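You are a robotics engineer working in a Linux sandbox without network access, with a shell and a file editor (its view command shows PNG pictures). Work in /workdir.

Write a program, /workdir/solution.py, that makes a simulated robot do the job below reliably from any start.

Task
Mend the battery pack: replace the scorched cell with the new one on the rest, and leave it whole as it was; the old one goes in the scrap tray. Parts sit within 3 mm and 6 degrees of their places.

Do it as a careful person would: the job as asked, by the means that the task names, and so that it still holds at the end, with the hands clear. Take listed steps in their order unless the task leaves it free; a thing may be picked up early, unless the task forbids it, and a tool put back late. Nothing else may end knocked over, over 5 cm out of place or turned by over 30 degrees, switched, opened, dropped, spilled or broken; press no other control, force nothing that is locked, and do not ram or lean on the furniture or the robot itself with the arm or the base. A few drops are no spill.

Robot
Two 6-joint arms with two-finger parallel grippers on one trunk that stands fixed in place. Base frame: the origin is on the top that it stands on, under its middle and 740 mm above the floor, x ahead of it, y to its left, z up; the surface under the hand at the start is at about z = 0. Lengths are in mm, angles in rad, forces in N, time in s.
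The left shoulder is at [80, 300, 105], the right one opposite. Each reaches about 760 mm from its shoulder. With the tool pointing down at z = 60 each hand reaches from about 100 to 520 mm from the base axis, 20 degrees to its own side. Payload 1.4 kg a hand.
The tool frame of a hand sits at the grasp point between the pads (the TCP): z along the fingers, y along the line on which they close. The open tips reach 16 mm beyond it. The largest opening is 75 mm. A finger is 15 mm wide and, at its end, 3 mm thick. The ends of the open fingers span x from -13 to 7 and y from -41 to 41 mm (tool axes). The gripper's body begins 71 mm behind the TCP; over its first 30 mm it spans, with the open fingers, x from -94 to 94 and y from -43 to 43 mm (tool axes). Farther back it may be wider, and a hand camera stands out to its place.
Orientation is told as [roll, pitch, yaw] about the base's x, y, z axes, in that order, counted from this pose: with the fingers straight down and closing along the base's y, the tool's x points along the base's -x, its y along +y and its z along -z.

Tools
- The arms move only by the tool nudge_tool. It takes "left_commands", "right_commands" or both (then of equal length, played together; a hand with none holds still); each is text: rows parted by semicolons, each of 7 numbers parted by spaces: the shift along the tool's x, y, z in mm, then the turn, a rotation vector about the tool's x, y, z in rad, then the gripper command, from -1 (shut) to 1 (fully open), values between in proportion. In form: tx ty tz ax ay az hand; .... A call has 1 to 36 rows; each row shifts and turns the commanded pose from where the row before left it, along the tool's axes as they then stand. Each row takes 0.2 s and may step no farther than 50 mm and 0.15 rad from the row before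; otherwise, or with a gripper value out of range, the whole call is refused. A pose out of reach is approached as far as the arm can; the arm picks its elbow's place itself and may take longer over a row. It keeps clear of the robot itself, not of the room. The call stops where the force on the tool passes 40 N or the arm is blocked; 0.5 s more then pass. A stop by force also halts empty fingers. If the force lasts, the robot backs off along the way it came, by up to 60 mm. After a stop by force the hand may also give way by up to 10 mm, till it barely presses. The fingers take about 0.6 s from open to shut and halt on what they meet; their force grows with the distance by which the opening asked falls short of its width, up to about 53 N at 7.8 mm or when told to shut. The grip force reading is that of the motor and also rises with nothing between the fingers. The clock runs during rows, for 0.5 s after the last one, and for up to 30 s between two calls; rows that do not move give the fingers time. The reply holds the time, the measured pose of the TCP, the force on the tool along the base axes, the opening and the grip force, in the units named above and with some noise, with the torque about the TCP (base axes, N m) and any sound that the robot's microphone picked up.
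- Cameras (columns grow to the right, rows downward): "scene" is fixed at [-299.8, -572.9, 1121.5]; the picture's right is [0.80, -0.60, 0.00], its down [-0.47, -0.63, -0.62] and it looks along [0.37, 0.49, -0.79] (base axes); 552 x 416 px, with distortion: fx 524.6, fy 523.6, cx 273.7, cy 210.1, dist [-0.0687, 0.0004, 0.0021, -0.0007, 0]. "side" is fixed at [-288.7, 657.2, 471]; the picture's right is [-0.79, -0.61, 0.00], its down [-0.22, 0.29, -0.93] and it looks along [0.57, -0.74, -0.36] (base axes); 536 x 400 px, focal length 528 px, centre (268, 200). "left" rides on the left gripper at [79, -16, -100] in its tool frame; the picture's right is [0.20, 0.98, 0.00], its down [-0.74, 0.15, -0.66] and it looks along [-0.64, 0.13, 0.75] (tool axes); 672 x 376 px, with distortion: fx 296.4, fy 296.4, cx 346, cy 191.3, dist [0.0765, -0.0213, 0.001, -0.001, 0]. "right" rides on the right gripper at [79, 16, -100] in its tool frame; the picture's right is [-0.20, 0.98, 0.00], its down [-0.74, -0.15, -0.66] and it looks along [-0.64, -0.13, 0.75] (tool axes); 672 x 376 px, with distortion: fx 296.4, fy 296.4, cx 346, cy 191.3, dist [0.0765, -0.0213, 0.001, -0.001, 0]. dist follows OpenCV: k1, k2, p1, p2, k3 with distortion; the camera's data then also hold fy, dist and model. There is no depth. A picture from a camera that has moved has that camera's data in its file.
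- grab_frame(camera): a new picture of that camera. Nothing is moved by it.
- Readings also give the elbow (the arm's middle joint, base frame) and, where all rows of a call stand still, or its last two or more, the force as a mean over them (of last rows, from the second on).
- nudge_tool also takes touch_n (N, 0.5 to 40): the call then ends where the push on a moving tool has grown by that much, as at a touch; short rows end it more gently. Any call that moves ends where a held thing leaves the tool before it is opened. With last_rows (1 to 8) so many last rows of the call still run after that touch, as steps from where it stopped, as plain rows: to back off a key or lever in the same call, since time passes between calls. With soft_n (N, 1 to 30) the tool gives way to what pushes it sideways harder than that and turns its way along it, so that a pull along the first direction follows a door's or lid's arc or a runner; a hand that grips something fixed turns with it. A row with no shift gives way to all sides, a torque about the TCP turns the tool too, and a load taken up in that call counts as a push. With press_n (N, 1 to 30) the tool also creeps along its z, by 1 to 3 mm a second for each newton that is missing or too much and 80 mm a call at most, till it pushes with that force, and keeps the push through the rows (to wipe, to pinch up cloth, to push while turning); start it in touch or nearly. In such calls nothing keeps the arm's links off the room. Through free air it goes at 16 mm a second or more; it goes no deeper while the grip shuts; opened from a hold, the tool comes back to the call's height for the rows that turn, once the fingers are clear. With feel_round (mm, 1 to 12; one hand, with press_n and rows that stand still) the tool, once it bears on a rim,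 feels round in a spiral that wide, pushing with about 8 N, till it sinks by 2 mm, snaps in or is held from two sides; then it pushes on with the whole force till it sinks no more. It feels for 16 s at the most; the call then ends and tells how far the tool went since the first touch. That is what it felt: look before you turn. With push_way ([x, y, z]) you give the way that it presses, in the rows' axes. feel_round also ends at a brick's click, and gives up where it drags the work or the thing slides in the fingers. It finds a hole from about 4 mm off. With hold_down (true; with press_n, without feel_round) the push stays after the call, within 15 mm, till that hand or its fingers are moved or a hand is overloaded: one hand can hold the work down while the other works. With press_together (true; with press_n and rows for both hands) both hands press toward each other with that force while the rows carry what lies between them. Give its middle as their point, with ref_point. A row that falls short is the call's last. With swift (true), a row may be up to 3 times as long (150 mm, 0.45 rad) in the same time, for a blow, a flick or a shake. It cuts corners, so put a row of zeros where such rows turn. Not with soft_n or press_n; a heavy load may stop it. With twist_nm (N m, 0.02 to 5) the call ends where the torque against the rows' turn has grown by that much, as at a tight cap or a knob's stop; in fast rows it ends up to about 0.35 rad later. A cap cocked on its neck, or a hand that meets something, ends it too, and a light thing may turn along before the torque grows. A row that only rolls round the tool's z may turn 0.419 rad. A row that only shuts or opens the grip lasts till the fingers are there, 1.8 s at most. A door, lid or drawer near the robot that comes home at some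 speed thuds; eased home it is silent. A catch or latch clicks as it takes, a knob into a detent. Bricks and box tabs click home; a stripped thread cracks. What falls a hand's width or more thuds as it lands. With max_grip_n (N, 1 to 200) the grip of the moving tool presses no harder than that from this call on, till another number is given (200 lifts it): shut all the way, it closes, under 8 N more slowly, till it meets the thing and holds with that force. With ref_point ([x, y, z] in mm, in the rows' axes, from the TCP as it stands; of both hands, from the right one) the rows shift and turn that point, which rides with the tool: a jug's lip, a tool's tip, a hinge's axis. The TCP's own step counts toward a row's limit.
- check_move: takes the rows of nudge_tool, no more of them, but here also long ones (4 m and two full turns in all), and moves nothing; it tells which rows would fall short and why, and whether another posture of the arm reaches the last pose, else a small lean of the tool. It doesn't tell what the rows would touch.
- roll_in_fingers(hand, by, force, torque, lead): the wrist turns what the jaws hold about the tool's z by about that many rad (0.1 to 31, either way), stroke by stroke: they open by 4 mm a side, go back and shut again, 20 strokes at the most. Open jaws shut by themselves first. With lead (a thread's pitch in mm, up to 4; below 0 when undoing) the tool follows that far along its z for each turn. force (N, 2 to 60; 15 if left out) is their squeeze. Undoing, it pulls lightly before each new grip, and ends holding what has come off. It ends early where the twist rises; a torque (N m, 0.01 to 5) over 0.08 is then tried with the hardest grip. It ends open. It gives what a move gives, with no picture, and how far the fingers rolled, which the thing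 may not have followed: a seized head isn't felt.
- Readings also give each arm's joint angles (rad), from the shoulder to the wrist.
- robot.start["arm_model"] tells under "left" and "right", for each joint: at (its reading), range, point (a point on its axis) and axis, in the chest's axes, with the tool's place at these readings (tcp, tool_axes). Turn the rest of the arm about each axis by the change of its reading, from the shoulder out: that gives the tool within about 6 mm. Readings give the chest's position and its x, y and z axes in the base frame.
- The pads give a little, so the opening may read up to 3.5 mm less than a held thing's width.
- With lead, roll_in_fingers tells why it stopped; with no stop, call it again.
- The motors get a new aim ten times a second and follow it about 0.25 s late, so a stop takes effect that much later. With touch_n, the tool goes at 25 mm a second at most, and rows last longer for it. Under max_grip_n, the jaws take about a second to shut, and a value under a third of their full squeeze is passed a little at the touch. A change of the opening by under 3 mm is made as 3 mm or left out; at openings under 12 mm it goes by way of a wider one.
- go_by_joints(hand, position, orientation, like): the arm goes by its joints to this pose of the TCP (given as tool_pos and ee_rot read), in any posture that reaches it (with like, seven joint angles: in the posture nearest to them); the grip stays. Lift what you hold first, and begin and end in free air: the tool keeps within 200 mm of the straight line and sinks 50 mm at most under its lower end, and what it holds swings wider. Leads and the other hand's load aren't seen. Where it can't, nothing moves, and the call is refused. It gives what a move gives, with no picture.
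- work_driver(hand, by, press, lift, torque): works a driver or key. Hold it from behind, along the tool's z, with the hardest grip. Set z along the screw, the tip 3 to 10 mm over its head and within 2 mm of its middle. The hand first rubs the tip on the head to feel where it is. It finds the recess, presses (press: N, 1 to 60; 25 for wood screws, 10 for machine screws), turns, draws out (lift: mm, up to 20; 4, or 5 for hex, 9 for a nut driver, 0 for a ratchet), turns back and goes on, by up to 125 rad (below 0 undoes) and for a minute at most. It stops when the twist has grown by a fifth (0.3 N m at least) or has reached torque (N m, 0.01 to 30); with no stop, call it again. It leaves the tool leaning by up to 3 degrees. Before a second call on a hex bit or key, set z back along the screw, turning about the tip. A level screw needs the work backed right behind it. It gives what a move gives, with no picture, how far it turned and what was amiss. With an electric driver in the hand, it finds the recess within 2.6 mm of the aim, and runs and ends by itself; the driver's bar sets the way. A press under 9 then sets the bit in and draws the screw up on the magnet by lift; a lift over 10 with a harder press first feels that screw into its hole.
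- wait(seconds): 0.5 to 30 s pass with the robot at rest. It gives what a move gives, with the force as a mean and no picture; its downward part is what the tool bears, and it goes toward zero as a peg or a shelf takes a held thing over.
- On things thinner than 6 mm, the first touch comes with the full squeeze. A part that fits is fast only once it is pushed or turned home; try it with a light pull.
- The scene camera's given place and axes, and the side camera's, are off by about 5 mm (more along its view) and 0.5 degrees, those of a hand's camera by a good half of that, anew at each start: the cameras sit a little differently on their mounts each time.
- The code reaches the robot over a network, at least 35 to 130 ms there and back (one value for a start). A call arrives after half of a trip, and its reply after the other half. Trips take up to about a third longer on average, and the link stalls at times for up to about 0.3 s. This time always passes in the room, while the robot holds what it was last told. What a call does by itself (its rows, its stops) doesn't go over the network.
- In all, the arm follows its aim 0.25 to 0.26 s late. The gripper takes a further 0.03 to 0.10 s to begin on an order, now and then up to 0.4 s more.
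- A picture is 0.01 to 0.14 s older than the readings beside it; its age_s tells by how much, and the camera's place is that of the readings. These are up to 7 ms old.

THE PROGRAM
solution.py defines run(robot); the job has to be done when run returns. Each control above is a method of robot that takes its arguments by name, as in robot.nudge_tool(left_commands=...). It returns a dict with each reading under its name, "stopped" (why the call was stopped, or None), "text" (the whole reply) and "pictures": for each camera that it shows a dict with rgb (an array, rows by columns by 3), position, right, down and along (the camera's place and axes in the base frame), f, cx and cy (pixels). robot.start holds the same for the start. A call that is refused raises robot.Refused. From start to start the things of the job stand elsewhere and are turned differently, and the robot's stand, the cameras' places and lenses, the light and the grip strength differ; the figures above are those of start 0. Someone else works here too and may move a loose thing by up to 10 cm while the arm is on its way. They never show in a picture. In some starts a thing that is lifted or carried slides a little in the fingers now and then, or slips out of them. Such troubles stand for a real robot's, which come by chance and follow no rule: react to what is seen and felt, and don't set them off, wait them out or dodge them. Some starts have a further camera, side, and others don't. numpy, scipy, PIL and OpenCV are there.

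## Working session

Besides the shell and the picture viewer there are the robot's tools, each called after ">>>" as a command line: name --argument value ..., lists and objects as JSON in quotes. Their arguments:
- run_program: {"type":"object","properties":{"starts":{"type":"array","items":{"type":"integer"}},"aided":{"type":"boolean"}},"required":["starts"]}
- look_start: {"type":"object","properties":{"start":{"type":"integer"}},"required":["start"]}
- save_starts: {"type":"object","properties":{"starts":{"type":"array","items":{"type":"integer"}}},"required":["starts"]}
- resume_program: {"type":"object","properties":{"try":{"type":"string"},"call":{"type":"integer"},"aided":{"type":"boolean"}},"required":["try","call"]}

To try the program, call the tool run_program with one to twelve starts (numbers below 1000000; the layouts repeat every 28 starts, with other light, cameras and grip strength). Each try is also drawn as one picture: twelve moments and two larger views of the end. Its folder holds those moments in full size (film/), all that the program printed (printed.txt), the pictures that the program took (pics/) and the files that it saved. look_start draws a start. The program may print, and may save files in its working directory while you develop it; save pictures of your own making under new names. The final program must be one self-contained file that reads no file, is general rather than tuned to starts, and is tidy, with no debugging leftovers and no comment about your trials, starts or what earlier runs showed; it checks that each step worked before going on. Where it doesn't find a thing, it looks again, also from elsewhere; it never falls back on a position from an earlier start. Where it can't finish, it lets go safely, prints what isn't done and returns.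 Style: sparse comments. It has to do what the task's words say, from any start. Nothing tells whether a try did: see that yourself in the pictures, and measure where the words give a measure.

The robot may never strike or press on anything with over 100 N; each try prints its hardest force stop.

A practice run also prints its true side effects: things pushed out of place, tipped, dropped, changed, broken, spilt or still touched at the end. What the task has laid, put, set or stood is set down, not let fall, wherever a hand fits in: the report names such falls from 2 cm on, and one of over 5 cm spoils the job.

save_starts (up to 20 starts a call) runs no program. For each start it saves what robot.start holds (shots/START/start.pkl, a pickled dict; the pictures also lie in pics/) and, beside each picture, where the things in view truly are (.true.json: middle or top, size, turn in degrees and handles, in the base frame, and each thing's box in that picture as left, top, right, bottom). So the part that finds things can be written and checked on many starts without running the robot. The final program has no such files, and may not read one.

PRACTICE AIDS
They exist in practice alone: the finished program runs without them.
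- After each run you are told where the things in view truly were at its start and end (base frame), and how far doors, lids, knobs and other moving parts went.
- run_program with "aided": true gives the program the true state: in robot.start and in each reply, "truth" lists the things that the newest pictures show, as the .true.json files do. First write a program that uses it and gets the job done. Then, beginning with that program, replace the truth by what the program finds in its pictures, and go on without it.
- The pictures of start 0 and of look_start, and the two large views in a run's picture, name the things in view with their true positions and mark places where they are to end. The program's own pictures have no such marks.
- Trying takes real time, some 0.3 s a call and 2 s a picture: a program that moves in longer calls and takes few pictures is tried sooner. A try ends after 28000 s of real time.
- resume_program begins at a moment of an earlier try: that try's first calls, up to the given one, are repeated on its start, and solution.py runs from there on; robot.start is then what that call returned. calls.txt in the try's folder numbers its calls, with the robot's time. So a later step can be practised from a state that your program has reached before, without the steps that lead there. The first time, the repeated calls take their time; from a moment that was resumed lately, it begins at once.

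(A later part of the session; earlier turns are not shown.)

```bash
cd /workdir; cat src/e_scene.py
```

```text
# ---------------------------------------------------------------- keeping track of things

ON_TABLE = np.array([60, 60, 0.2, 1e-3, 1e-3, 0.5])
LAID = np.array([3, 3, 0.3, 2e-3, 2e-3, 0.05])
ASKEW = np.array([60, 60, 10, 0.15, 0.15, 0.5])
SEATED = np.array([0.2, 0.2, 0.2, 2e-3, 1e-3, 1e-3])
IN_HAND = np.array([0.6, 0.4, 0.6, 0.008, 0.014, 0.008])
SLID = np.array([3, 1, 6, 0.03, 0.12, 0.05])
ROLLING = np.array([1, 1, 20, 60, 60, 1])
SWELLING = 0.4
FINGER_EDGES = np.array([[(7, 2.45, 11), (7.1, 6.15, -11.3)], [(7.05, 5.8, -11.3), (6.8, 20.2, -45)],
                         [(-35.3, 0, -25), (-13.9, 0, 5)]])
GAINS = np.diag([0, 0.9, 1.5, 1.2, 1.5, 1.5, 1.5, 0]) - 0.5
GAINS[HIDDEN], GAINS[:, TABLE], GAINS[TABLE], GAINS[:, HIDDEN] = 0.3, -1, 0, 0
GAINS[DARK, WHITE], GAINS[RED, BROWN] = 0, 0.6
CELL_SIZE, MAP_CORNER = 5, np.array([-150, -750])
MAP = np.moveaxis(np.mgrid[:220, :300, :1], 0, -1)[:, :, 0] * CELL_SIZE + [*MAP_CORNER, 0]


def on_map(layer, points):
    index = np.clip(np.round((points[..., :2] - MAP_CORNER) / CELL_SIZE).astype(int), 0, np.array(layer.shape) - 1)
    return layer[index[..., 0], index[..., 1]]


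def distance_to(region):
    return ndimage.distance_transform_edt(~region) * CELL_SIZE if region.any() else np.full(region.shape, 1e3)


def largest(region):
    patches, _ = ndimage.label(region)
    return region & (patches == np.bincount(patches[region], minlength=1).argmax())


def walls(table, tall):
    """What lies beyond those edges of the table along which something tall stands, ahead of the robot."""
    tall, wall = tall & (MAP[..., 0] > 100), np.zeros_like(tall)
    corners = cv2.convexHull(np.float32(MAP[table][:, :2]))[:, 0] if table.any() else np.zeros((0, 2))
    for start, end in zip(corners, np.roll(corners, -1, 0)):
        outward = (end - start)[::-1] * [1, -1] / norm(end - start)
        if on_map(tall, np.linspace(start, end) - 70 * outward).mean() * norm(end - start) > 200:
            wall |= (MAP[..., :2] - start) @ outward > 0
    return wall


def paint(canvas, points, colour):
    """Fills the outline of points, given in the camera's axes, in a picture of half the size."""
    if (points[:, 2] > 10).any():
        cv2.fillConvexPoly(canvas, cv2.convexHull(np.int32(project(points) * 4)), int(colour), shift=3)


class Scene:
    """One Kalman filter over the poses of all parts and the calibrations of both arms."""

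    def __init__(self, arms):
        self.arms = arms
        rests = [turn(X, a * np.pi / 2) for a in (0, 1, 2)] + [turn(Y, np.pi / 2)]
        self.shell = Part('pack', SHELL, (YELLOW, WHITE, TEAL), depth=1.5, handle=LID_SEAT, weight=2.5)
        self.plug = Part('connector', PLUG)
        self.contents = Part('cells not yet told apart', CONTENTS)
        self.lid = Part('lid', LID, (WHITE, DARK), depth=1.5)
        self.clips = [Part('clip', CLIP, (YELLOW,), rests, depth=7) for _ in range(2)]
        self.cells = [Part('cell', cell_solids(TEAL)) for _ in range(3)]
        self.old = Part('scorched cell', cell_solids(BROWN, HIDDEN), (BROWN,), play=ROLLING, weight=0.45)
        self.new = Part('new cell', cell_solids(TEAL), (TEAL,), play=ROLLING, weight=0.45)
        self.tray = Part('scrap tray', TRAY, (RED,), blur=3)
        self.parts = [self.shell, self.plug, self.contents, self.tray, *self.cells, self.old, self.new, self.lid,
                      *self.clips]
        size = 0
        for thing in arms + self.parts:
            thing.slot = slice(size, size + (30 if thing in arms else 6))
            size = thing.slot.stop
        self.zero = np.zeros(size)
        self.P = np.diag(np.r_[CALIBRATION_SPREAD, CALIBRATION_SPREAD, self.zero[60:]] ** 2)
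        self.postures = {arm: arm.q for arm in arms}
        for part, seat in zip([self.lid] + self.clips, [LID_SEAT] + CLIP_SEATS):
            part.parent, part.local, part.seat = self.shell, seat, seat
            self.P[part.slot, part.slot] = np.diag((SEATED * (3 if part in self.clips else 1)) ** 2)
        self.bare, self.ever_bare, self.bulky = (np.zeros(MAP.shape[:2], bool) for _ in range(3))
        self.from_tall = self.from_wall = distance_to(self.bulky)
        self.plug_votes, self.tight, self.target, self.failed = 0, False, None, []

    def pose(self, thing, x=None):
        x = self.zero if x is None else x
        if isinstance(thing, Part):
            return self.pose(thing.parent, x) @ thing.local @ twist(x[thing.slot])
        return np.eye(4) if thing is None else thing.pose(change=x[thing.slot])

    def camera(self, view, x=None):
        arm, change = view.arm, (self.zero if x is None else x)[view.arm.slot]
        return arm.pose(view.q, view.gap, change) @ arm.mount @ twist((arm.calibration + change)[MOUNT])

    def known(self):
        return [part for part in self.parts if part.local is not None
                and not (isinstance(part.parent, Part) and part.parent.local is None)]

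    def load(self, arm):
        return next((part for part in self.parts if part.parent is arm), None)

    def root(self, part):
        return part.parent if isinstance(part.parent, Part) else part

    def carrier(self, part):
        return self.root(part).parent

    def shake(self, part, size):
        """Allows for the part having slid on the table by about `size` mm."""
        self.P = self.loosened(part, size * np.array([1, 1, 0, 0, 0, 0.01]), np.eye(4))

    def family(self, root):
        return [root] + [part for part in self.parts if part.parent is root]

    @contextlib.contextmanager
    def supposing(self, part, parent, local):
        before, part.parent, part.local = (part.parent, part.local), parent, local
        yield
        part.parent, part.local = before

    def loosened(self, part, spread, axes):
        """The covariance with the part's pose less sure by `spread`, given in those axes."""
        turned = np.kron(np.eye(2), self.pose(part)[:3, :3].T @ axes[:3, :3]) * spread
        P = self.P.copy()
        P[part.slot, part.slot] += turned @ turned.T
        return P

    def put(self, part, parent, local, spread):
        """Starts the part afresh at a pose in its parent, with a spread in the parent's axes."""
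        part.laid = local if part.parent else part.laid
        part.parent, part.local, part.seen = parent, local, None
        self.P[part.slot] = self.P[:, part.slot] = 0
        self.P = self.loosened(part, spread, self.pose(parent))

    def drop(self, part):
        part.dropped = True
        self.put(part, None, part.flat(self.pose(part)), ASKEW)

    def commit(self, x, P):
        for arm in self.arms:
            arm.calibration = arm.calibration + x[arm.slot]
        for part in self.known():
            part.local = part.local @ twist(x[part.slot])
        self.P = (P + P.T) / 2

    def age(self, arm, q):
        """Lets the posture-bound joint errors fade with the way that the arm has gone."""
        kept = 0.97 * np.exp(-norm(q - self.postures[arm]) / 0.6)
        self.postures[arm] = q
        rows = np.arange(len(self.zero))[arm.slot][DRIFT]
        arm.calibration[DRIFT] *= kept
        self.P[rows] *= kept
        self.P[:, rows] *= kept
        self.P[rows, rows] += (1 - kept ** 2) * CALIBRATION_SPREAD[DRIFT] ** 2

    def edges(self, view, parts, x):
        """Points on the parts' edges that should show as a change of colour: owner, place, normal, colours."""
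        to_camera = inverse(self.camera(view, x))
        solids = [(part, solid, T, inverse(T)) for part in self.known() for T in [to_camera @ self.pose(part, x)]
                  for solid in part.solids]
        colours = np.array([TABLE] + [solid.colour for _, solid, _, _ in solids])
        rows = []
        for i, (part, solid, T, back) in enumerate(solids):
            if part in parts:
                points, ways = solid.edges(back[:3, 3])
                rows.append(np.c_[apply(T, points), ways @ T[:3, :3].T, np.full(len(points), i + 1)])
        rows = np.vstack(rows)
        rows = rows[(rows[:, 2] > 15) & (view.colour_at(project(rows[:, :3])) != HIDDEN)
                    & (apply(inverse(to_camera), rows[:, :3])[:, 2] > 4)]
        normals = (project(rows[:, :3] + 0.1 * rows[:, 3:6]) - project(rows[:, :3]))[:, ::-1] * [1, -1]
        rows = np.c_[rows, normals / (norm(normals)[:, None] + 1e-12)]

        def beside(distance):
            ways = rays(project(rows[:, :3]) + np.reshape([-distance, distance], (2, 1, 1)) * rows[:, 7:])
            ways = ways.reshape(-1, 3).T
            depths = [solid.depths(back[:3, 3], back[:3, :3] @ ways) for _, solid, _, back in solids]
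            return np.argmin([np.full(ways.shape[1], 1e9)] + depths, 0).reshape(2, -1).T

        met = beside(0.15)
        keep = (met == rows[:, 6:7]).any(1) & (colours[met[:, 0]] != colours[met[:, 1]])
        rows, sides = rows[keep], colours[met[keep]]
        keep = ((colours[beside(2.0)] == sides) & (sides != HIDDEN)).all(1)
        owners = np.array([solids[int(i) - 1][0] for i in rows[keep, 6]], object)
        return owners, rows[keep, :3], rows[keep, 7:], sides[keep]

    def sensitivity(self, view, owners, points, normals, x):
        """How each edge point moves along its normal, in pixels, with the filter's state."""
        camera = self.camera(view, x)
        slope = np.c_[normals, -np.sum(normals * points[:, :2], 1) / points[:, 2]] * FOCUS / points[:, 2:]
        places = np.c_[apply(camera, points), np.ones(len(points))]
        levers = ((slope @ camera[:3, :3].T)[:, :, None] * places[:, None]).reshape(-1, 12)

        def motions(pose, slot):
            back = inverse(pose(x))
            return np.array([(pose(x + step) @ back - np.eye(4))[:3].ravel() / 1e-6
                             for step in np.eye(len(x))[slot] * 1e-6]).T

        J = np.zeros((len(points), len(x)))
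        J[:, view.arm.slot] = -levers @ motions(lambda y: self.camera(view, y), view.arm.slot)
        for thing in self.arms + self.parts:
            moved = [part for part in self.parts if thing in (part, part.parent, self.carrier(part))] + [thing]
            rows = np.array([owner in moved for owner in owners])
            if rows.any():
                J[rows, thing.slot] += levers[rows] @ motions(lambda y: self.pose(thing, y), thing.slot)
        return J

    def fit(self, view, edges, P, x=None, widest=14.0):
        """Fits the state to the picture's edges. Gives state, information and each part's share of found edges."""
        x = self.zero if x is None else x
        for remaining in range(5, -1, -1):
            owners, points, normals, sides = edges(x)
            if len(owners) < 10:
                return x, 0 * P, {}
            J = self.sensitivity(view, owners, points, normals, x)
            blur = np.array([getattr(owner, 'blur', 1.0) for owner in owners])
            spread = np.minimum(1.3 * np.sqrt(abs(np.sum(J @ P * J, 1))), widest)
            places, scores = view.crossings(project(points), normals, sides, int(2.5 * (spread + blur).max()))
            # The border between two colours may show a little to one side, alike all along.
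            pairs = np.sort(sides) @ [8, 1]
            signs = (pairs[:, None] == np.unique(pairs)) * np.sign(np.diff(sides))
            step, moved = self.zero, 0 * blur
            for narrowing in np.geomspace(1, 0.25, 7):
                scale = np.maximum(spread * narrowing, 0.7 * blur)[:, None]
                shares = scores * np.exp(-0.5 * ((places - moved[:, None]) / scale) ** 2)
                shares /= (shares.sum(1, keepdims=True) + 0.1) * (2 * scale) ** 2
                weights, pulls = shares.sum(1), np.sum(shares * places, 1)
                shared = signs / (weights @ abs(signs) + SWELLING ** -2)
                K = J.T - (J.T * weights) @ signs @ shared.T
                H = K * weights @ J
                step = np.linalg.solve(np.eye(len(x)) + P @ H, P @ (K @ pulls + H @ x)) - x
                moved = J @ step + shared @ ((pulls - weights * (J @ step)) @ signs)
            x = x + step
            if remaining == 0 or (spread.max() < 2.8 and abs(moved / blur).max() < 1.5):
                break
            widest = max(2.5, min(spread.max(), widest) / 2.5)
        found = ((abs(places - moved[:, None]) < 1.3 * blur[:, None]) & (scores > 0.2)).any(1)
        faint = np.isin(pairs - 8 * TABLE, (DARK, TEAL)) & view.in_shadow(project(points)) | (pairs == 8 * DARK + BROWN)
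        quality = {}
        for owner in {None, *owners}:
            rows = ((owners == owner) | (owner is None)) & (found | ~faint)
            if rows.sum() >= 10:
                expected, met = (normals[r].T @ normals[r] + 1.5 * np.eye(2) for r in (rows, rows & found))
                quality[owner] = np.linalg.eigvals(np.linalg.solve(expected, met)).real.min()
        return x, H, quality

    def accept(self, view, fitted, P):
        x, H, quality = fitted
        P = np.linalg.solve(np.eye(len(x)) + P @ H, P)
        # The linear model is off in proportion to the angles that are still unknown.
        self.commit(x, P + np.diag(P.diagonal()) * 2 * P.diagonal()[view.arm.slot][OFFSETS].max())
        for part in self.parts:
            if quality.get(part, 0) > 0.45:
                part.seen = view
                if part.parent is self.shell:
                    self.shell.seen = view

    def finger_edges(self, view, x):
        to_camera = inverse(self.camera(view, x)) @ view.arm.pose(view.q, view.gap, x[view.arm.slot])
        lines = FINGER_EDGES[:3 if view.width > 20 else 2] + [0, view.width / 2, 0]
        lines = apply(to_camera, np.vstack([lines, lines[:, ::-1] * [1, -1, 1]]))
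        points = np.linspace(lines[:, 0], lines[:, 1], 12)[1:-1].reshape(-1, 3)
        normals = np.tile(np.diff(project(lines), axis=1)[:, 0, ::-1] * [1, -1], (10, 1))
        normals /= norm(normals)[:, None]
        behind = view.colour_at(project(points) + 14 * normals)
        keep = (behind == TABLE) | (behind == WHITE)
        return np.full(keep.sum(), view.arm), points[keep], normals[keep], np.c_[0 * behind + DARK, behind][keep]

    def prepare(self, view):
        """Checks the camera's mount against the empty fingers, then blanks out both arms."""
        arm = view.arm
        if not self.load(arm):
            fitted = self.fit(view, lambda x: self.finger_edges(view, x), self.P)
            if fitted[2].get(None, 0) > 0.6:
                self.accept(view, fitted, self.P)
        balls = arm.other.spheres()[0]
        balls[:, :3] = apply(inverse(self.camera(view)), balls[:, :3])
        tips = [inverse(arm.mount @ twist(change))[:3, 3] for change in (arm.calibration[MOUNT], np.zeros(6))]
        view.hide(balls, project(tips[0]) - project(tips[1]))

    def guesses(self, view, root):
        """Poses on the table at which the thing covers a blob of its colours well, the best first."""
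        camera = self.camera(view)
        to_camera, colours = inverse(camera), view.colours[::2, ::2].copy()
        colours[(colours == TABLE) & ndimage.binary_dilation((colours != TABLE) & (colours != HIDDEN))] = HIDDEN
        shapes = [(part, solid.colour, solid.hull if part is root else apply(part.local, solid.hull))
                  for part in self.family(root) for solid in part.solids]
        for part in set(self.known()) - set(self.family(root)):
            for solid in part.solids:
                if solid.colour in root.marks:
                    paint(colours, apply(to_camera @ self.pose(part), solid.hull), HIDDEN)
        radius = norm(root.hull).max()

        def score(T, share=False):
            canvas = np.zeros_like(colours)
            for _, colour, hull in shapes:
                paint(canvas, apply(to_camera @ T, hull), colour)
            gains = GAINS[canvas[canvas > 0], colours[canvas > 0]]
            return gains.sum() / (len(gains) + 10 if share else 1)

        def climb(best, T):
            for size in (16, 16, 8, 8, 4, 2):
                for step in (shift(size), shift(y=size), turn(Z, 0.7 * size / radius)):
                    for move in (step, inverse(step)):
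                        upright = shift(*T[:3, 3]) @ turn(Z, heading(T))
                        moved = upright @ move @ inverse(upright) @ T
                        best, T = max((best, T), (score(moved), moved), key=lambda option: option[0])
            return best, T

        blobs = []
        for colour in root.marks:
            _, _, stats, centres = cv2.connectedComponentsWithStats(np.uint8(colours == colour))
            for area, centre in zip(stats[1:, 4], centres[1:]):
                way = camera[:3, :3] @ rays(2 * centre)
                area *= (2 * (camera[2, 3] - 15) / way[2] / FOCUS) ** 2
                if way[2] < -0.25 and 120 < area < 6 * radius ** 2:
                    blobs.append((area * GAINS[colour, colour], colour, way))
        turns = np.arange(-np.pi, np.pi, min(0.4, 12 / radius))
        if root.local is not None and radius > 50:
            turns = heading(root.local) + turns[abs(turns) < np.pi / 2]
        found, rests = [], [root.resting(rest) for rest in root.rests]
        rests += [raised(rest, height) for rest in rests for height in (12, 24) if root.dropped]
        for rest, (_, colour, way) in itertools.product(rests, sorted(blobs, key=lambda b: -b[0])[:5]):
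            options = []
            for part in {part for part, shade, _ in shapes if shade == colour}:
                anchor = np.vstack([hull for p, shade, hull in shapes if p is part and shade == colour]).mean(0)
                for angle in turns:
                    T = turn(Z, angle) @ rest
                    point = apply(T, anchor)
                    T = shift(*(camera[:3, 3] + way * (point[2] - camera[2, 3]) / way[2] - point)) @ T
                    options.append((score(T), T))
            found += [climb(*option) for option in sorted(options, key=lambda option: -option[0])[:2]]
        found = [T for _, T in sorted(found, key=lambda option: -option[0])[:4] if score(T, True) > 0.15]
        if root in self.clips:
            # A clip looks the same end for end, so its long axis is taken to have turned the shorter way.
            found = [T @ turn(Z, np.pi * (np.sum(root.laid[:3, :2] * T[:3, :2] * [0.1, 1]) < 0)) for T in found]
        return found

    def track(self, view, root, insist):
        """Follows a thing and what sits in it; if it has moved and is wanted, finds it anew."""
        def edges(x):
            return self.edges(view, self.family(root), x)

        def attempt(P, x=None):
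            fitted = self.fit(view, edges, P, x)
            if fitted[2].get(None, 0) > 0.55:
                self.accept(view, fitted, P)
                return True

        def starts():
            lying = ASKEW if root.dropped else ON_TABLE * root.play
            if root.parent:
                down = -self.pose(root.parent)[2, :3]
                yield from ((shift(*down * sag) @ before, SLID) for sag in (0, 9, 18))
            elif before is not None:
                yield before, lying
            # Past a held part, one stretch of the pack looks much like another.
            if root.parent is None and not (root is self.shell and self.load(view.arm)):
                root.local = before
                yield from ((T, lying) for T in self.guesses(view, root))

        before, sure = root.local, self.P.copy()
        if before is not None and attempt(sure) or not insist:
            return
        for start, spread in starts():
            self.put(root, root.parent, start, spread)
            x, H, quality = fitted = self.fit(view, edges, self.P, widest=9)
            if quality.get(None, 0) > 0.62:
                if before is not None:
                    change = x.copy()
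                    change[root.slot] = offset(before, start @ twist(x[root.slot]))
                    x = np.linalg.solve(np.eye(len(x)) + sure @ H, sure @ H @ change)
                    root.local = before
                    if change @ H @ (change - x) < 50 and attempt(sure, x):
                        return
                root.local = start
                return self.accept(view, fitted, self.P)
        root.local, self.P = before, sure

    def observe(self, view, wanted=()):
        """Takes in a picture that has just been taken."""
        self.age(view.arm, view.q)
        self.prepare(view)
        if self.load(view.arm):
            self.P = self.loosened(self.load(view.arm), IN_HAND / 4, view.arm.pose())
        for part in sorted(self.parts, key=lambda part: part.parent is not view.arm):
            if not isinstance(part.parent, Part) and (part in wanted or part.local is not None):
                self.track(view, part, part in wanted or part.parent is view.arm)
        if self.shell.seen is view and self.plug.local is None:
            self.seek_plug(view)

    def patch(self, view, xs, ys, z):
        """The pixels of a level patch, given in the pack's frame."""
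        return project(apply(inverse(self.camera(view)) @ self.pose(self.shell), list(itertools.product(xs, ys, [z]))))

    def seek_plug(self, view):
        """The connector is on that side of the pack which shows its contacts rather than bare table."""
        for side in -1, 1:
            colours = view.colour_at(self.patch(view, range(-15, 16), (23 * side, 26 * side), 9))
            self.plug_votes += side * np.mean(2 * (colours == YELLOW) - (colours == TABLE))
        if abs(self.plug_votes) > 2:
            self.put(self.plug, self.shell, turn(Z, np.pi * (self.plug_votes < 0)), SEATED)

    def chart(self, view):
        """Notes where the view shows bare table, and where something large."""
        camera = self.camera(view)
        points = apply(inverse(camera), MAP)
        steepness = camera[2, 3] / norm(points)
        colours = np.where((points[..., 2] > 30) & (steepness > 0.3), view.colour_at(project(points)), HIDDEN)
        patches, _ = ndimage.label(ndimage.binary_opening(colours == TABLE, np.ones((3, 3))))
        bare = (patches > 0) & (np.bincount(patches.ravel())[patches] > 300)
        taken = ndimage.binary_opening(~bare & (colours != HIDDEN), np.ones((2, 2)))
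        self.bare = self.bare & ~(taken & (steepness > 0.65)) | bare
        self.ever_bare |= bare
        pale = taken & (colours != RED) & (colours != BROWN)
        self.bulky |= (distance_to(distance_to(~pale) > 45) < 65) & pale
        tall = self.bulky & ~self.ever_bare & (self.distances(self.known()) > 40)
        self.from_tall = distance_to(tall) - distance_to(~tall)
        self.from_wall = distance_to(walls(largest(self.ever_bare), tall))

    def distances(self, parts):
        """The map of distances to those of the parts that are not carried."""
        covered = np.zeros(MAP.shape[:2], np.uint8)
        for part in parts:
            if not self.carrier(part):
                corners = (apply(self.pose(part), part.hull)[:, :2] - MAP_CORNER) / CELL_SIZE
                cv2.fillConvexPoly(covered, cv2.convexHull(np.int32(np.round(corners[:, ::-1]))), 1)
        return distance_to(covered > 0)
```

```bash
cd /workdir; cat src/f_plan.py; cat dev/tail.py
```

```text
# ---------------------------------------------------------------- planning

HOME = np.array([-0.1, -0.45, -0.55, 1.45, 0, 0])
FOLDED = np.array([0, -0.5, 0.2, 1.3, 0, 0])
# The trunk, the shoulders and their feet: x, y, radius and height.
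COLUMNS = np.array([(0, 0, 50, 2000), (60, 300, 55, 150), (60, -300, 55, 150), (60, 255, 50, 95), (60, -255, 50, 95)])
RANDOM = np.random.default_rng(0)
TALL, CLUTTER, HOVER = 275, 28, 45
UNFIT, RELAY = 100, 12
FIRM, HARDEST = 27, 35


def mirrored(arm, q):
    return q * np.array([arm.side, 1, 1, 1, arm.side, arm.side])


def tool_at(lean=0.0, spin=0.0, depth=0.0):
    """The tool's pose when its fingertips reach about `depth` below the origin."""
    return shift(z=5 * abs(np.sin(lean))) @ turn(Y, lean) @ turn(Z, spin) @ DOWN @ shift(2, 0, depth - 16)


def tilt(T):
    return np.arccos(np.clip(-T[2, 2], -1, 1))


def backed(T, height):
    """The tool drawn back along its fingers till it is about that much higher."""
    return T @ shift(z=-height / max(-T[2, 2], 0.6))


def cheapest(options):
    return min(options, key=lambda option: option[0], default=(np.inf,))


def apart(first, second):
    """The smallest gap between two arms' spheres; the first may be a stack of postures."""
    gaps = norm(first[..., None, :3] - second[:, None, :, :3]) - first[..., None, 3] - second[:, None, :, 3]
    return gaps.min((-1, -2, -3)) - 5


def from_columns(spheres):
    beside = norm(spheres[..., None, :2] - COLUMNS[:, :2]) - COLUMNS[:, 2]
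    return (np.maximum(beside, spheres[..., 2:3] - COLUMNS[:, 3]) - spheres[..., 3:]).min()


def crowding(gaps):
    gaps = np.asarray(gaps)
    return np.exp(-gaps.clip(0) / 12) + (gaps < 0) * (UNFIT - gaps)


class Space:
    """Rates an arm's postures by how clear they are of the robot, of tall things and of the parts."""

    def __init__(self, scene, arm, width, touched=None, alone=False, without=None):
        self.scene, self.arm, self.width = scene, arm, width
        self.other = None if alone else arm.other.spheres()
        solids = [(part, solid) for part in scene.known() for solid in part.solids
                  if without not in (part, scene.root(part)) and not scene.carrier(part)]
        self.frames = np.array([inverse(scene.pose(p) @ shift(*s.middle)) for p, s in solids]).reshape(-1, 4, 4)
        self.halves = np.array([solid.half for _, solid in solids]).reshape(-1, 1, 3)
        self.touched = [touched is not None and touched in (part, part.parent) for part, _ in solids]

    def cost(self, q, working=False):
        """In work the fingers may be at the table and at the touched thing; else all stays above the clutter."""
        if q is None or joint_room(q) < 0:
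            return 10 * UNFIT
        whole, load = self.arm.spheres(q, self.width), self.scene.load(self.arm)
        if load and not working:
            points = apply(self.arm.pose(q) @ load.local, np.vstack([solid.points[::5] for solid in load.solids]))
            whole = np.hstack([whole[:, :-3], [np.c_[points, 0 * points[:, 0]]] * 2, whole[:, -3:]])
        centres, heights, radii = whole[0, :-3, :3], whole[0, :-3, 2], whole[0, :-3, 3]
        local = centres @ self.frames[:, :3, :3].transpose(0, 2, 1) + self.frames[:, None, :3, 3]
        to_parts = norm((abs(local) - self.halves).clip(0)) - radii
        to_floor = heights - radii - (0 if working else CLUTTER)
        if working:
            to_parts[self.touched, :len(FINGER) * 2] += 30
            to_floor[[0, 1, len(FINGER), len(FINGER) + 1]] += 30
        # Tall things mostly slope away, so coming over their foot is only discouraged.
        level = on_map(self.scene.from_tall, centres)
        above = np.minimum(heights - TALL, level + 200)
        upright, sloped = (np.maximum(gap, above) - radii for gap in (level, 0.94 * level + 0.3 * heights))
        gaps = [to_parts.min(initial=UNFIT), to_floor.min(), from_columns(whole[:, :-3]), sloped.min(),
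                150 * joint_room(q)]
        if self.other is not None:
            gaps.append(apart(whole, self.other))
        at_wall = np.interp((on_map(self.scene.from_wall, centres) - radii).min(), (0, 16, 30), (12, 5, 0))
        return crowding(gaps).sum() + np.logaddexp(0, -upright.min() / 15) + at_wall

    def work(self, T, force=0, exits=(backed, raised)):
        """The cost of reaching T, pushing upward there with that force, and leaving by the exits."""
        q = self.arm.joints(T)
        cost = self.cost(q, True) + 2 * tilt(T) ** 2
        for arm, failed in self.scene.failed:
            cost += 3 * (arm is self.arm) * np.exp(-norm(offset(failed, T) / np.repeat([60, 0.25], 3)))
        if force and cost < UNFIT:
            allowed = np.clip(force, -HARDEST, HARDEST)
            aim, share = self.arm.pushing(q, allowed)
            gap = from_columns(self.arm.spheres(aim, self.width)[1, :-3])
            cost += min((force - share * allowed) ** 2 / 14, 20) + np.logaddexp(0, -gap / 4)
        for leave in exits:
            if cost < UNFIT / 2:
                cost += 0.5 * self.cost(self.arm.joints(leave(T, HOVER)))
        return cost if cost < UNFIT / 2 else np.inf

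    def swept(self, T, recoil=0):
        """The room that the arm takes at T, on its way there, and when a pull of that force comes free."""
        postures = [self.arm.joints(pose) for pose in (T, backed(T, HOVER))]
        if recoil:
            postures += [self.arm.pushing(postures[0], recoil)[0], self.arm.joints(raised(T, HOVER))]
        return np.hstack([self.arm.spheres(q, self.width) for q in postures])

    def leg(self, start, end, arch):
        """Joint waypoints that keep the tool's height even, but for an arch."""
        first, last = self.arm.pose(start)[:3, 3], self.arm.pose(end)[:3, 3]
        length = max(norm(last - first), 150 * abs(end - start).max())
        path = []
        for t in np.linspace(0, 1, int(length / 25) + 2)[1:-1]:
            q = start + (end - start) * t
            T = self.arm.pose(q)
            height = first[2] + (last[2] - first[2]) * t + min(arch, length / 5) * np.sin(np.pi * t) ** 0.5
            level = self.arm.joints(raised(T, height - T[2, 3]))
            path.append(q if level is None else level)
        return path + [end]

    def path(self, goal):
        """The direct way if it is clear, else one from two trees that grow out of both ends till they meet."""
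        start = np.clip(self.arm.q, LOWER, UPPER)
        ends, limit = [(q, self.cost(q)) for q in (start, goal)], 1.2
        if ends[1][1] > max(UNFIT, ends[0][1]):
            raise Setback('there is no room for the %s arm' % self.arm.name)

        def clear(q):
            return self.cost(q) < max([limit] + [cost + 0.4 for end, cost in ends if abs(q - end).max() < 0.35])

        def run(a, b, arch=0):
            return list(itertools.takewhile(clear, self.leg(a, b, arch)))

        def direct(a, b):
            legs = (run(a, b, arch) for arch in (15 if self.scene.load(self.arm) else 40, 0))
            return next((leg for leg in legs if leg and leg[-1] is b), None)

        route, trees = direct(start, goal), ([[start]], [[goal]])
        if route:
            return route
        for limit in np.r_[np.geomspace(1.2, 3, 400), np.arange(3, min(max(ends[0][1], ends[1][1]), 20) + 2, 0.1)]:
            target = np.array([start, goal, FOLDED]).T @ RANDOM.dirichlet([0.4, 0.4, 0.15])
            target = np.clip(target + RANDOM.normal(0, RANDOM.uniform(0.05, 0.4), 6), LOWER, UPPER)
            met = []
            for tree in trees:
                branch = min(tree, key=lambda branch: norm(branch[-1] - target))
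                leg = run(branch[-1], target)
                tree += [branch + leg[:n + 1] for n in range(len(leg))]
                met += [tree[-1]] if leg and leg[-1] is target else []
            if len(met) == 2:
                stops, route = met[0] + met[1][-2::-1], [start]
                while len(stops) > 1:
                    legs = ((n, direct(stops[0], stops[n])) for n in range(len(stops) - 1, 1, -2))
                    n, leg = next((found for found in legs if found[1]), (1, stops[1:2]))
                    stops, route = stops[n:], route + leg
                return route[1:]
        raise Setback('the %s arm has no clear way' % self.arm.name)


def room_for(scene, part):
    """The map of distances to anything but bare table and the part itself."""
    own = scene.family(part)
    others = [other for other in scene.known() if other not in own]
    bare = scene.bare & largest(scene.ever_bare)
    return np.minimum(distance_to(~bare & (scene.distances(own) > 15)) + 15, scene.distances(others))


def free_spots(scene, part, near, stiffness=0.7):
    """Poses at which the part can lie on bare table, clear of things and of the robot, those near a pose first."""
    room = room_for(scene, part)
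    half = abs(part.hull).max(0)
    grid = MAP[MAP[:, 0, 0] > 90][::4, ::4].reshape(-1, 3)
    options, costs = [], norm(grid - near[:3, 3]) / 150
    if part is not scene.shell:
        costs += (200 - norm(grid[:, None, :2] - COLUMNS[:, :2]).min(1)).clip(0) / 40
    for angle in np.arange(-np.pi, np.pi, np.pi / 8):
        T = part.resting(turn(Z, heading(near @ part.handle) + angle) @ inverse(part.handle))
        axis = apply(T, np.linspace(-half, half, 11) * [1, 0, 0])
        gaps = on_map(room, grid[:, None] + axis).min(1) - half[1]
        totals = costs + stiffness * abs(angle) + (60 - gaps).clip(0) / 12
        options += [(cost, shift(*spot) @ T) for cost, spot in zip(totals[gaps > 25], grid[gaps > 25])]
    return sorted(options, key=lambda option: option[0])


def varied(part, spots, gap, count):
    """The first spots that differ from each other by the gap."""
    chosen, ends = [], np.full((1, 2, 3), np.inf)
    for cost, spot in spots[:4000]:
        placed = apply(spot, part.ends())
        if len(chosen) < count and norm(ends - placed).max(1).min() > gap:
            chosen.append((cost, spot))
            ends = np.vstack([ends, [placed]])
    return chosen


def grasps(part):
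    """Tool poses in the part's frame, each with the pose that the part then has in the hand."""
    free = part.round and part.parent is None
    for lean, spin in itertools.product(np.linspace(-0.7, 0.7, 11), (0, np.pi)):
        level = part.handle @ tool_at(lean, spin, part.depth)
        for roll in (0, -0.3, 0.3) if free else (0,):
            yield turn(X, roll) @ level, inverse(level)
        if free:
            yield turn(Z, np.pi / 2) @ level, inverse(turn(Z, np.pi / 2) @ level)


def far_grasps(cell):
    """Grasps off the middle and more from the side, which reach a little farther."""
    for lean, spin, x in itertools.product(np.linspace(-0.7, 0.7, 11), (0, np.pi), (-14, 0, 14)):
        level = shift(x) @ tool_at(lean, spin, cell.depth - 1)
        for roll in np.linspace(-0.48, 0.48, 7):
            yield turn(X, roll) @ level, inverse(level)


def opening_for(part, grasp):
    narrow = part.round and (part.parent or abs(grasp[2, 1]) > 0.1)
    return min(part.width(grasp) + (13 if narrow else 22), 75)


def plan_place(scene, arm, part, local, base, seats):
    """The best of the seats in `base` for a part that lies so in the hand."""
    space = Space(scene, arm, part.width(inverse(local)) + 10, scene.shell, alone=True, without=part)
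    if base is scene.shell and (abs(local[1, 1]) < 0.95 or local[2, 2] > -0.7):
        seats = ()
    force = -FIRM if base is scene.shell and part is not scene.lid else 0
    return cheapest((cost + space.work(scene.pose(base) @ seat @ inverse(local), force), seat) for cost, seat in seats)


def plan_pick(scene, part, pose, onward, choices=grasps):
    """The best arm and grasp for the part at that pose, counting the cost of going on with it."""
    # Something unseen may lie against a cell: where its sides could not be had, its ends are tried in turn.
    tries = [abs(pose[:3, 0] @ T[:3, 1]) < 0.7 for _, T in scene.failed if norm((T - pose)[:3, 3]) < 40]
    options, by_ends = [], -2 * RELAY if part.round and 2 * sum(tries) > len(tries) else 3
    for arm in scene.arms:
        space = Space(scene, arm, 0, scene.shell, alone=True, without=part)
        for grasp, local in choices(part):
            space.width = opening_for(part, grasp)
            cost = space.work(pose @ grasp) + 4 * abs(grasp[2, 1]) + by_ends * abs(local[1, 0])
            if cost < UNFIT:
                options.append((cost + onward(arm, local), arm, grasp, local))
    return cheapest(options)


def grips_along(part, places):
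    """Holds on a seated part, each as the part, the tool's pose in its frame and the opening on the way."""
    return [(part, shift(x) @ grasp, opening_for(part, grasp)) for x in places for grasp, _ in grasps(part)]


def presses_on(part, places):
    """Holds with the shut fingertips level across the top of a seated part."""
    top = part.hull[:, 2].max()
    return [(part, shift(x, 0, top) @ turn(Z, spin) @ turn(X, roll) @ tool_at(), 0) for x in places
            for roll in np.linspace(-0.5, 0.5, 7) for spin in (-1.9, -1.57, -1.2, 1.2, 1.57, 1.9)]


def holds_near(scene, seat):
    """Ways to hold the pack down against a pull at the seat, each with the push that it takes for each newton."""
    if scene.lid.parent is scene.shell:
        places = np.sign(seat) * np.arange(0, 66, 13)
        holds = grips_along(scene.lid, places) + presses_on(scene.lid, places)
    else:
        holds = [hold for cell in scene.cells
                 for hold in grips_along(cell, (-13, 0, 13)) + presses_on(cell, range(-20, 21, 10))]
    for part, hold, opening in holds:
        place = apply(part.local @ hold, [0, 0, 12])[0]
        leverage = (148 + np.sign(seat - place) * seat) / (148 + np.sign(seat - place) * place)
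        if leverage < 2 and (part.local @ hold)[0, 2] * np.sign(seat - place) > -0.1:
            yield leverage, (part, hold, opening)


def plan_pull(scene, part, onward=lambda arm, local: 0):
    """The arm and grasp that pull a part out of the pack, and how the other hand holds the pack down."""
    options, force = [], FIRM + 5 * scene.tight
    for puller in scene.arms:
        space, pulls, swept = Space(scene, puller, 0, scene.shell, alone=True), [], []
        for grasp, local in grasps(part):
            space.width = opening_for(part, grasp)
            cost = space.work(scene.pose(part) @ grasp, force)
            if cost < UNFIT:
                pulls.append((cost + onward(puller, local), puller, grasp, local))
                swept.append(space.swept(scene.pose(part) @ grasp, 0.85 * force))
        space, swept = Space(scene, puller.other, 0, scene.shell, alone=True), np.array(swept)
        for leverage, hold in holds_near(scene, part.local[0, 3]) if pulls else ():
            held, tool, space.width = hold
            cost = space.work(scene.pose(held) @ tool, 5 - force * leverage, [backed])
            if cost + min(pull[0] for pull in pulls) < min(cheapest(options)[0], UNFIT):
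                cost += leverage - 1 + (space.width == 0) * (2 if held.round else 0.5)
                near = crowding(apart(swept, space.swept(scene.pose(held) @ tool)))
                options = [cheapest(options + [(cost + pull[0] + 2 * n, *pull[1:], hold)
                                               for pull, n in zip(pulls, near)])]
    return cheapest(options)


def plan_bench(scene):
    """Poses of the pack at which both hands can work on it, with their costs; the first is where it lies."""
    pack, room, options = scene.shell, room_for(scene, scene.shell), []
    weights = np.array([0.15 + (clip.parent is pack) for clip in scene.clips])
    weights /= weights.sum()

    def awkward(spot):
        reach = norm(apply(spot, pack.ends() / 4)[:, None, :2] - COLUMNS[1:, :2]).max()
        return max(reach - 430, 0) / 30 + max(190 - spot[0, 3], 0) / 30

    spots = [(cost + awkward(spot), spot) for cost, spot in free_spots(scene, pack, shift(270) @ turn(Z, np.pi / 2), 1)
             if spot[1, 0] > 0.01]
    for _, spot in [(0, pack.local)] + varied(pack, sorted(spots, key=lambda spot: spot[0]), 40, 70):
        cramped, pulls = (67 - on_map(room, apply(spot, np.linspace(*pack.ends(), 11))).min()).clip(0) / 25, []
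        for clip in scene.clips:
            promising = cramped + weights.min() * sum(pulls) < cheapest(options)[0] + 2
            with scene.supposing(pack, None, spot), scene.supposing(clip, pack, clip.seat):
                pulls.append(plan_pull(scene, clip)[0] if promising else np.inf)
        options += [(cramped + weights @ pulls, spot), (cramped + weights @ pulls[::-1], spot @ turn(Z, np.pi))]
        if len(options) > 14 and cheapest(options)[0] < 3 + len(options) / 12:
            break
    least = min(cheapest(options)[0], UNFIT)
    return [(cost - least, spot) for cost, spot in options]


def plan_aside(scene, arm, tool):
    """A tool pose over and beside the given one on the pack, from which the camera sees past the held lid."""
    space, options = Space(scene, arm, arm.width, alone=True), []
    for y in -45, 45, -25, 25:
        aside = shift(0, y, 35) @ tool
        T = scene.pose(scene.shell) @ aside
        hidden = (aside @ arm.mount)[1, 3] * np.sign(y) / 15 + (45 - abs(y)) / 5
        options.append((space.work(T, exits=()) + space.cost(arm.joints(T)) + hidden, aside))
    return cheapest(options)[1]


def plan_view(scene, point, avoid, across):
    """The best arm and posture for a look at a point: not from the places to avoid, and maybe across the pack."""
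    options = []
    for arm in scene.arms:
        space = Space(scene, arm, 0, alone=True)
        for spin, lean, distance in itertools.product(np.arange(12) * np.pi / 6, (-0.3, 0, 0.3, 0.6), (100, 170)):
            T = shift(*point) @ turn(Z, spin) @ tool_at(lean) @ shift(30, 0, -distance)
            eye, q = (T @ arm.mount)[:3, 3], arm.joints(T)
            cost = space.cost(q) + abs(lean) + distance / 200 + sum(3 * np.exp(-norm(eye - e) / 80) for e in avoid)
            if across:
                cost += 6 * max(0.55 - abs(scene.pose(scene.shell)[:3, 1] @ (eye - point)) / norm(eye - point), 0)
            if cost < UNFIT and not scene.load(arm):
                options.append((cost + 0.2 * norm(q - arm.q), arm, q))
    return cheapest(options)




# ======== debug tail
import gzip, pickle, time, copy, glob, traceback, io
RESUME = None
SLIPS = False
class Spy:
    def __init__(s, robot): s.r = robot; s.start = robot.start; s.Refused = robot.Refused; s.n = 0; s.t = 0; s.log = []; s.truth = None
    def __getattr__(s, k):
        if k.startswith('__') or k == 'r': raise AttributeError(k)
        def call(**kw):
            s.n += 1; out = getattr(s.r, k)(**kw); s.t = out.get('t', s.t)
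            if out.get('truth'): s.truth = out['truth']
            if out.get('stopped') or out.get('heard') or 'out of reach' in out['text']: note('  !', k, out.get('stopped'), out.get('heard'), 'REACH' * ('out of reach' in out['text']))
            s.log.append((s.n, k, kw, {a: b for a, b in out.items() if a not in ('pictures',)}))
            if k == 'grab_frame': s.pic = out['pictures'][kw['camera']]
            return out
        return call
NOTES = []
def note(*a): NOTES.append('%3d %5.1f ' % (SPY.n, SPY.t) + ' '.join(str(x) for x in a))
def freeze(job):
    class P(pickle.Pickler):
        def persistent_id(s, o): return 'robot' if isinstance(o, Spy) else ('view' if isinstance(o, View) else None)
        def reducer_override(s, o):
            return (str, ('CLASS' + o.__name__,)) if False else NotImplemented
    def plain(o, memo):
        if id(o) in memo: return ('ref', memo[id(o)])
        if isinstance(o, (Spy, View)): return ('x', type(o).__name__)
        if isinstance(o, (Job, Scene, Arm, Part)):
            memo[id(o)] = k = len(memo); return ('obj', k, type(o).__name__, {a: plain(b, memo) for a, b in vars(o).items() if a not in ('solids', 'hull', 'rests', 'marks', 'play', 'blur', 'depth', 'handle')})
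        if isinstance(o, (list, set, tuple)): return (type(o).__name__, [plain(x, memo) for x in o])
        if isinstance(o, dict): return ('dict', [(plain(a, memo), plain(b, memo)) for a, b in o.items()])
        return ('v', copy.deepcopy(o))
    return plain(job, {})
def thaw(data, job, robot):
    objs = {}; arms = iter(job.arms); sc = job.scene
    def which(name, d):
        if name == 'Job': return job
        if name == 'Scene': return sc
        if name == 'Arm': return job.arms[d['name'][1] == 'right']
        return next(p for p in sc.parts if p.slot == d['slot'][1])
    def un(t):
        if t[0] == 'ref': return objs[t[1]]
        if t[0] == 'x': return robot if t[1] == 'Spy' else 'view'
        if t[0] == 'obj':
            objs[t[1]] = o = which(t[2], t[3])
            for a, b in t[3].items(): setattr(o, a, un(b))
            return o
        if t[0] in ('list', 'set', 'tuple'): return {'list': list, 'set': set, 'tuple': tuple}[t[0]](un(x) for x in t[1])
        if t[0] == 'dict': return {un(a): un(b) for a, b in t[1]}
        return t[1]
    return un(data)
def overlay(S, v, sc=1.3):
    im = cv2.resize((255 * np.clip(v.rgb / 255., 0, 1) ** 0.7).astype(np.uint8), None, fx=sc, fy=sc, interpolation=cv2.INTER_CUBIC)
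    o, p, n, sd = S.edges(v, S.known(), S.zero)
    if len(o):
        pl, s = v.crossings(project(p), n, sd, 4); ok = ((abs(pl) < 1.3) & (s > .2)).any(1)
        for u, k in zip(project(p), ok): cv2.circle(im, tuple(np.round(((u + .5) * sc - .5) * 8).astype(int)), 7, (0, 0, 255) if k else (255, 0, 255), -1, cv2.LINE_AA, 3)
    return im
def vs_truth(S, truth=None, only=None):
    out = []; truth = [t for t in truth or SPY.truth or [] if 'centre' in t]
    for p, name in [(S.lid, 'battery lid'), (S.clips[0], 'lid clip'), (S.clips[1], 'lid clip'), (S.old, 'scorched cell'), (S.new, 'cell'), (S.cells[0], 'cell')]:
        ts = [t for t in truth if t['name'] == name]
        if p in S.known() and ts and (only is None or p in only):
            T = S.pose(p); t = min(ts, key=lambda t: norm(T[:3, 3] - t['centre']))
            out.append('%s(%.0f,%.0f,%.0f|%.0f)' % (p.name[:3], *(T[:3, 3] - t['centre']), (np.degrees(heading(T)) - t['yaw'] + 90) % 180 - 90))
    return ' '.join(out)
def brief(x):
    if isinstance(x, (Part, Arm)): return x.name
    if isinstance(x, np.ndarray) and x.shape == (4, 4): return 'T(%.0f,%.0f,%.0f|%.0f,t%.0f)' % (*x[:3, 3], np.degrees(heading(x)), min(np.degrees(tilt(x)), 180 - np.degrees(tilt(x))))
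    if isinstance(x, (int, float)): return '%.4g' % x
    return '.'
def traced(cls, name, after=None):
    f = getattr(cls, name)
    def g(s, *a, **k):
        if not after: note(name, *map(brief, a))
        out = f(s, *a, **k)
        if after: after(s, out, *a)
        return out
    setattr(cls, name, g)
def instrument():
    for n in 'survey find inspect hover descend close_on release pick hold_down pull_out lay_down park lower press_in recover withdraw check_new_cell retrieve stand_up check_tray'.split():
        if hasattr(Job, n): traced(Job, n)
    traced(Job, 'misfit', lambda s, out, *a: note('  misfit', out.ravel().round(1)))
    traced(Arm, 'settle', lambda s, out, goal, *a: note('  settle', out, (s.pose() - goal)[:3, 3].round(1), np.degrees(offset(goal, s.pose())[3:]).round(1)))
    traced(Arm, 'push', lambda s, out, f, *a: note('  push', s.name[0], round(f), s.pose()[:3, 3].round(1), 'F', np.round(SPY.log[-1][3][s.name + '_force']), 'other z %.1f' % s.other.pose()[2, 3], np.round(SPY.log[-1][3][s.other.name + '_force'])))
    traced(Arm, 'grip', lambda s, out, o: note('  grip', s.name[0], round(o), s.width))
    look, step, accept = Job.look, Job.next_step, Scene.accept
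    Q = []
    def acc(s, view, fitted, P):
        if not any(isinstance(k, Arm) for k in fitted[2]): Q.append('%s %.2f' % ('+'.join(k.name[:4] for k in s.parts if k in fitted[2]), fitted[2].get(None, 0)))
        return accept(s, view, fitted, P)
    def look2(s, arm, wanted=(), pictures=None):
        n = SPY.n + (pictures is None)
        pictures = pictures or s.robot.grab_frame(camera=arm.name)['pictures']
        pickle.dump((freeze(s), arm.name, pictures[arm.name], SPY.truth), gzip.open('look_%03d.pkl' % n, 'wb', 1))
        S = s.scene; Q.clear(); root = S.root(wanted[0]) if wanted else S.shell; rel = lambda: inverse(arm.pose()) @ S.pose(root) if root.local is not None else np.eye(4)
        before = rel(); t = time.process_time(); v = look(s, arm, wanted, pictures); d = offset(before, rel())
        note('  look', arm.name[0], root.name, 'OK' if root.seen is v else 'MISS', d[:3].round(1), np.degrees(d[3:]).round(1), '; '.join(Q), '%.1fs' % (time.process_time() - t), vs_truth(S, None, [S.load(arm), root] + [S.lid if S.lid.parent is S.shell else S.cells[0]] * (root is S.shell)))
        if S.known():
            im = overlay(S, v); cv2.putText(im, '%d %s %s' % (n, root.name, 'OK' if root.seen is v else 'MISS'), (8, 22), 0, .7, (255, 255, 0), 2); cv2.imwrite('ov_%03d.jpg' % n, im[..., ::-1])
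        return v
    def step2(s):
        out = step(s); note('STEP', out and out[0]); pickle.dump(freeze(s), gzip.open('step_%03d.pkl' % SPY.n, 'wb', 1)); return out
    Job.look, Job.next_step, Scene.accept = look2, step2, acc
    init = Setback.__init__
    Setback.__init__ = lambda s, *a: (note('SETBACK', *a), init(s, *a))[1]
def work(self):
    setbacks = 0
    while (step := self.next_step()) and self.misses < 10 and setbacks < 40:
        self.attempt(*step); setbacks += self.misses > 0
    self.finish(); print('Not done: %s' % step[0] if step else 'The pack is mended.')
Job.work = work
def slip_hook():
    take, seen = Job.take, set()
    def take2(s, arm, part, local):
        take(s, arm, part, local); key = (id(part), s.scene.new in s.done)
        if key not in seen and part is not s.scene.shell:
            seen.add(key); note('LET FALL', part.name)
            if s.scene.pose(part)[2, 3] < 30: arm.line(raised(arm.pose(), 25), 12, free=False)
            arm.opening = min(arm.width + 14, 75); arm.send([], still=3); arm.opening = 0; arm.send([], still=4)
    Job.take = take2
def run(robot):
    global SPY
    if SLIPS: slip_hook()
    np.set_printoptions(precision=2, suppress=True, linewidth=200)
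    SPY = Spy(robot); instrument()
    try:
        if RESUME:
            folder, SPY.n = RESUME; SPY.start = pickle.load(open('/workdir/runs/%s/start.pkl' % folder, 'rb'))
            job = Job(SPY); thaw(pickle.load(gzip.open('/workdir/runs/%s/step_%03d.pkl' % RESUME, 'rb')), job, SPY)
            pickle.dump(SPY.start, open('start.pkl', 'wb')); job.work()
        else:
            pickle.dump(robot.start, open('start.pkl', 'wb')); Job(SPY).run()
    except Exception:
        print(traceback.format_exc()[-900:])
    finally:
        open('notes.txt', 'w').write('\n'.join(NOTES) + '\n'); pickle.dump(SPY.log, open('calls.pkl', 'wb'))
```

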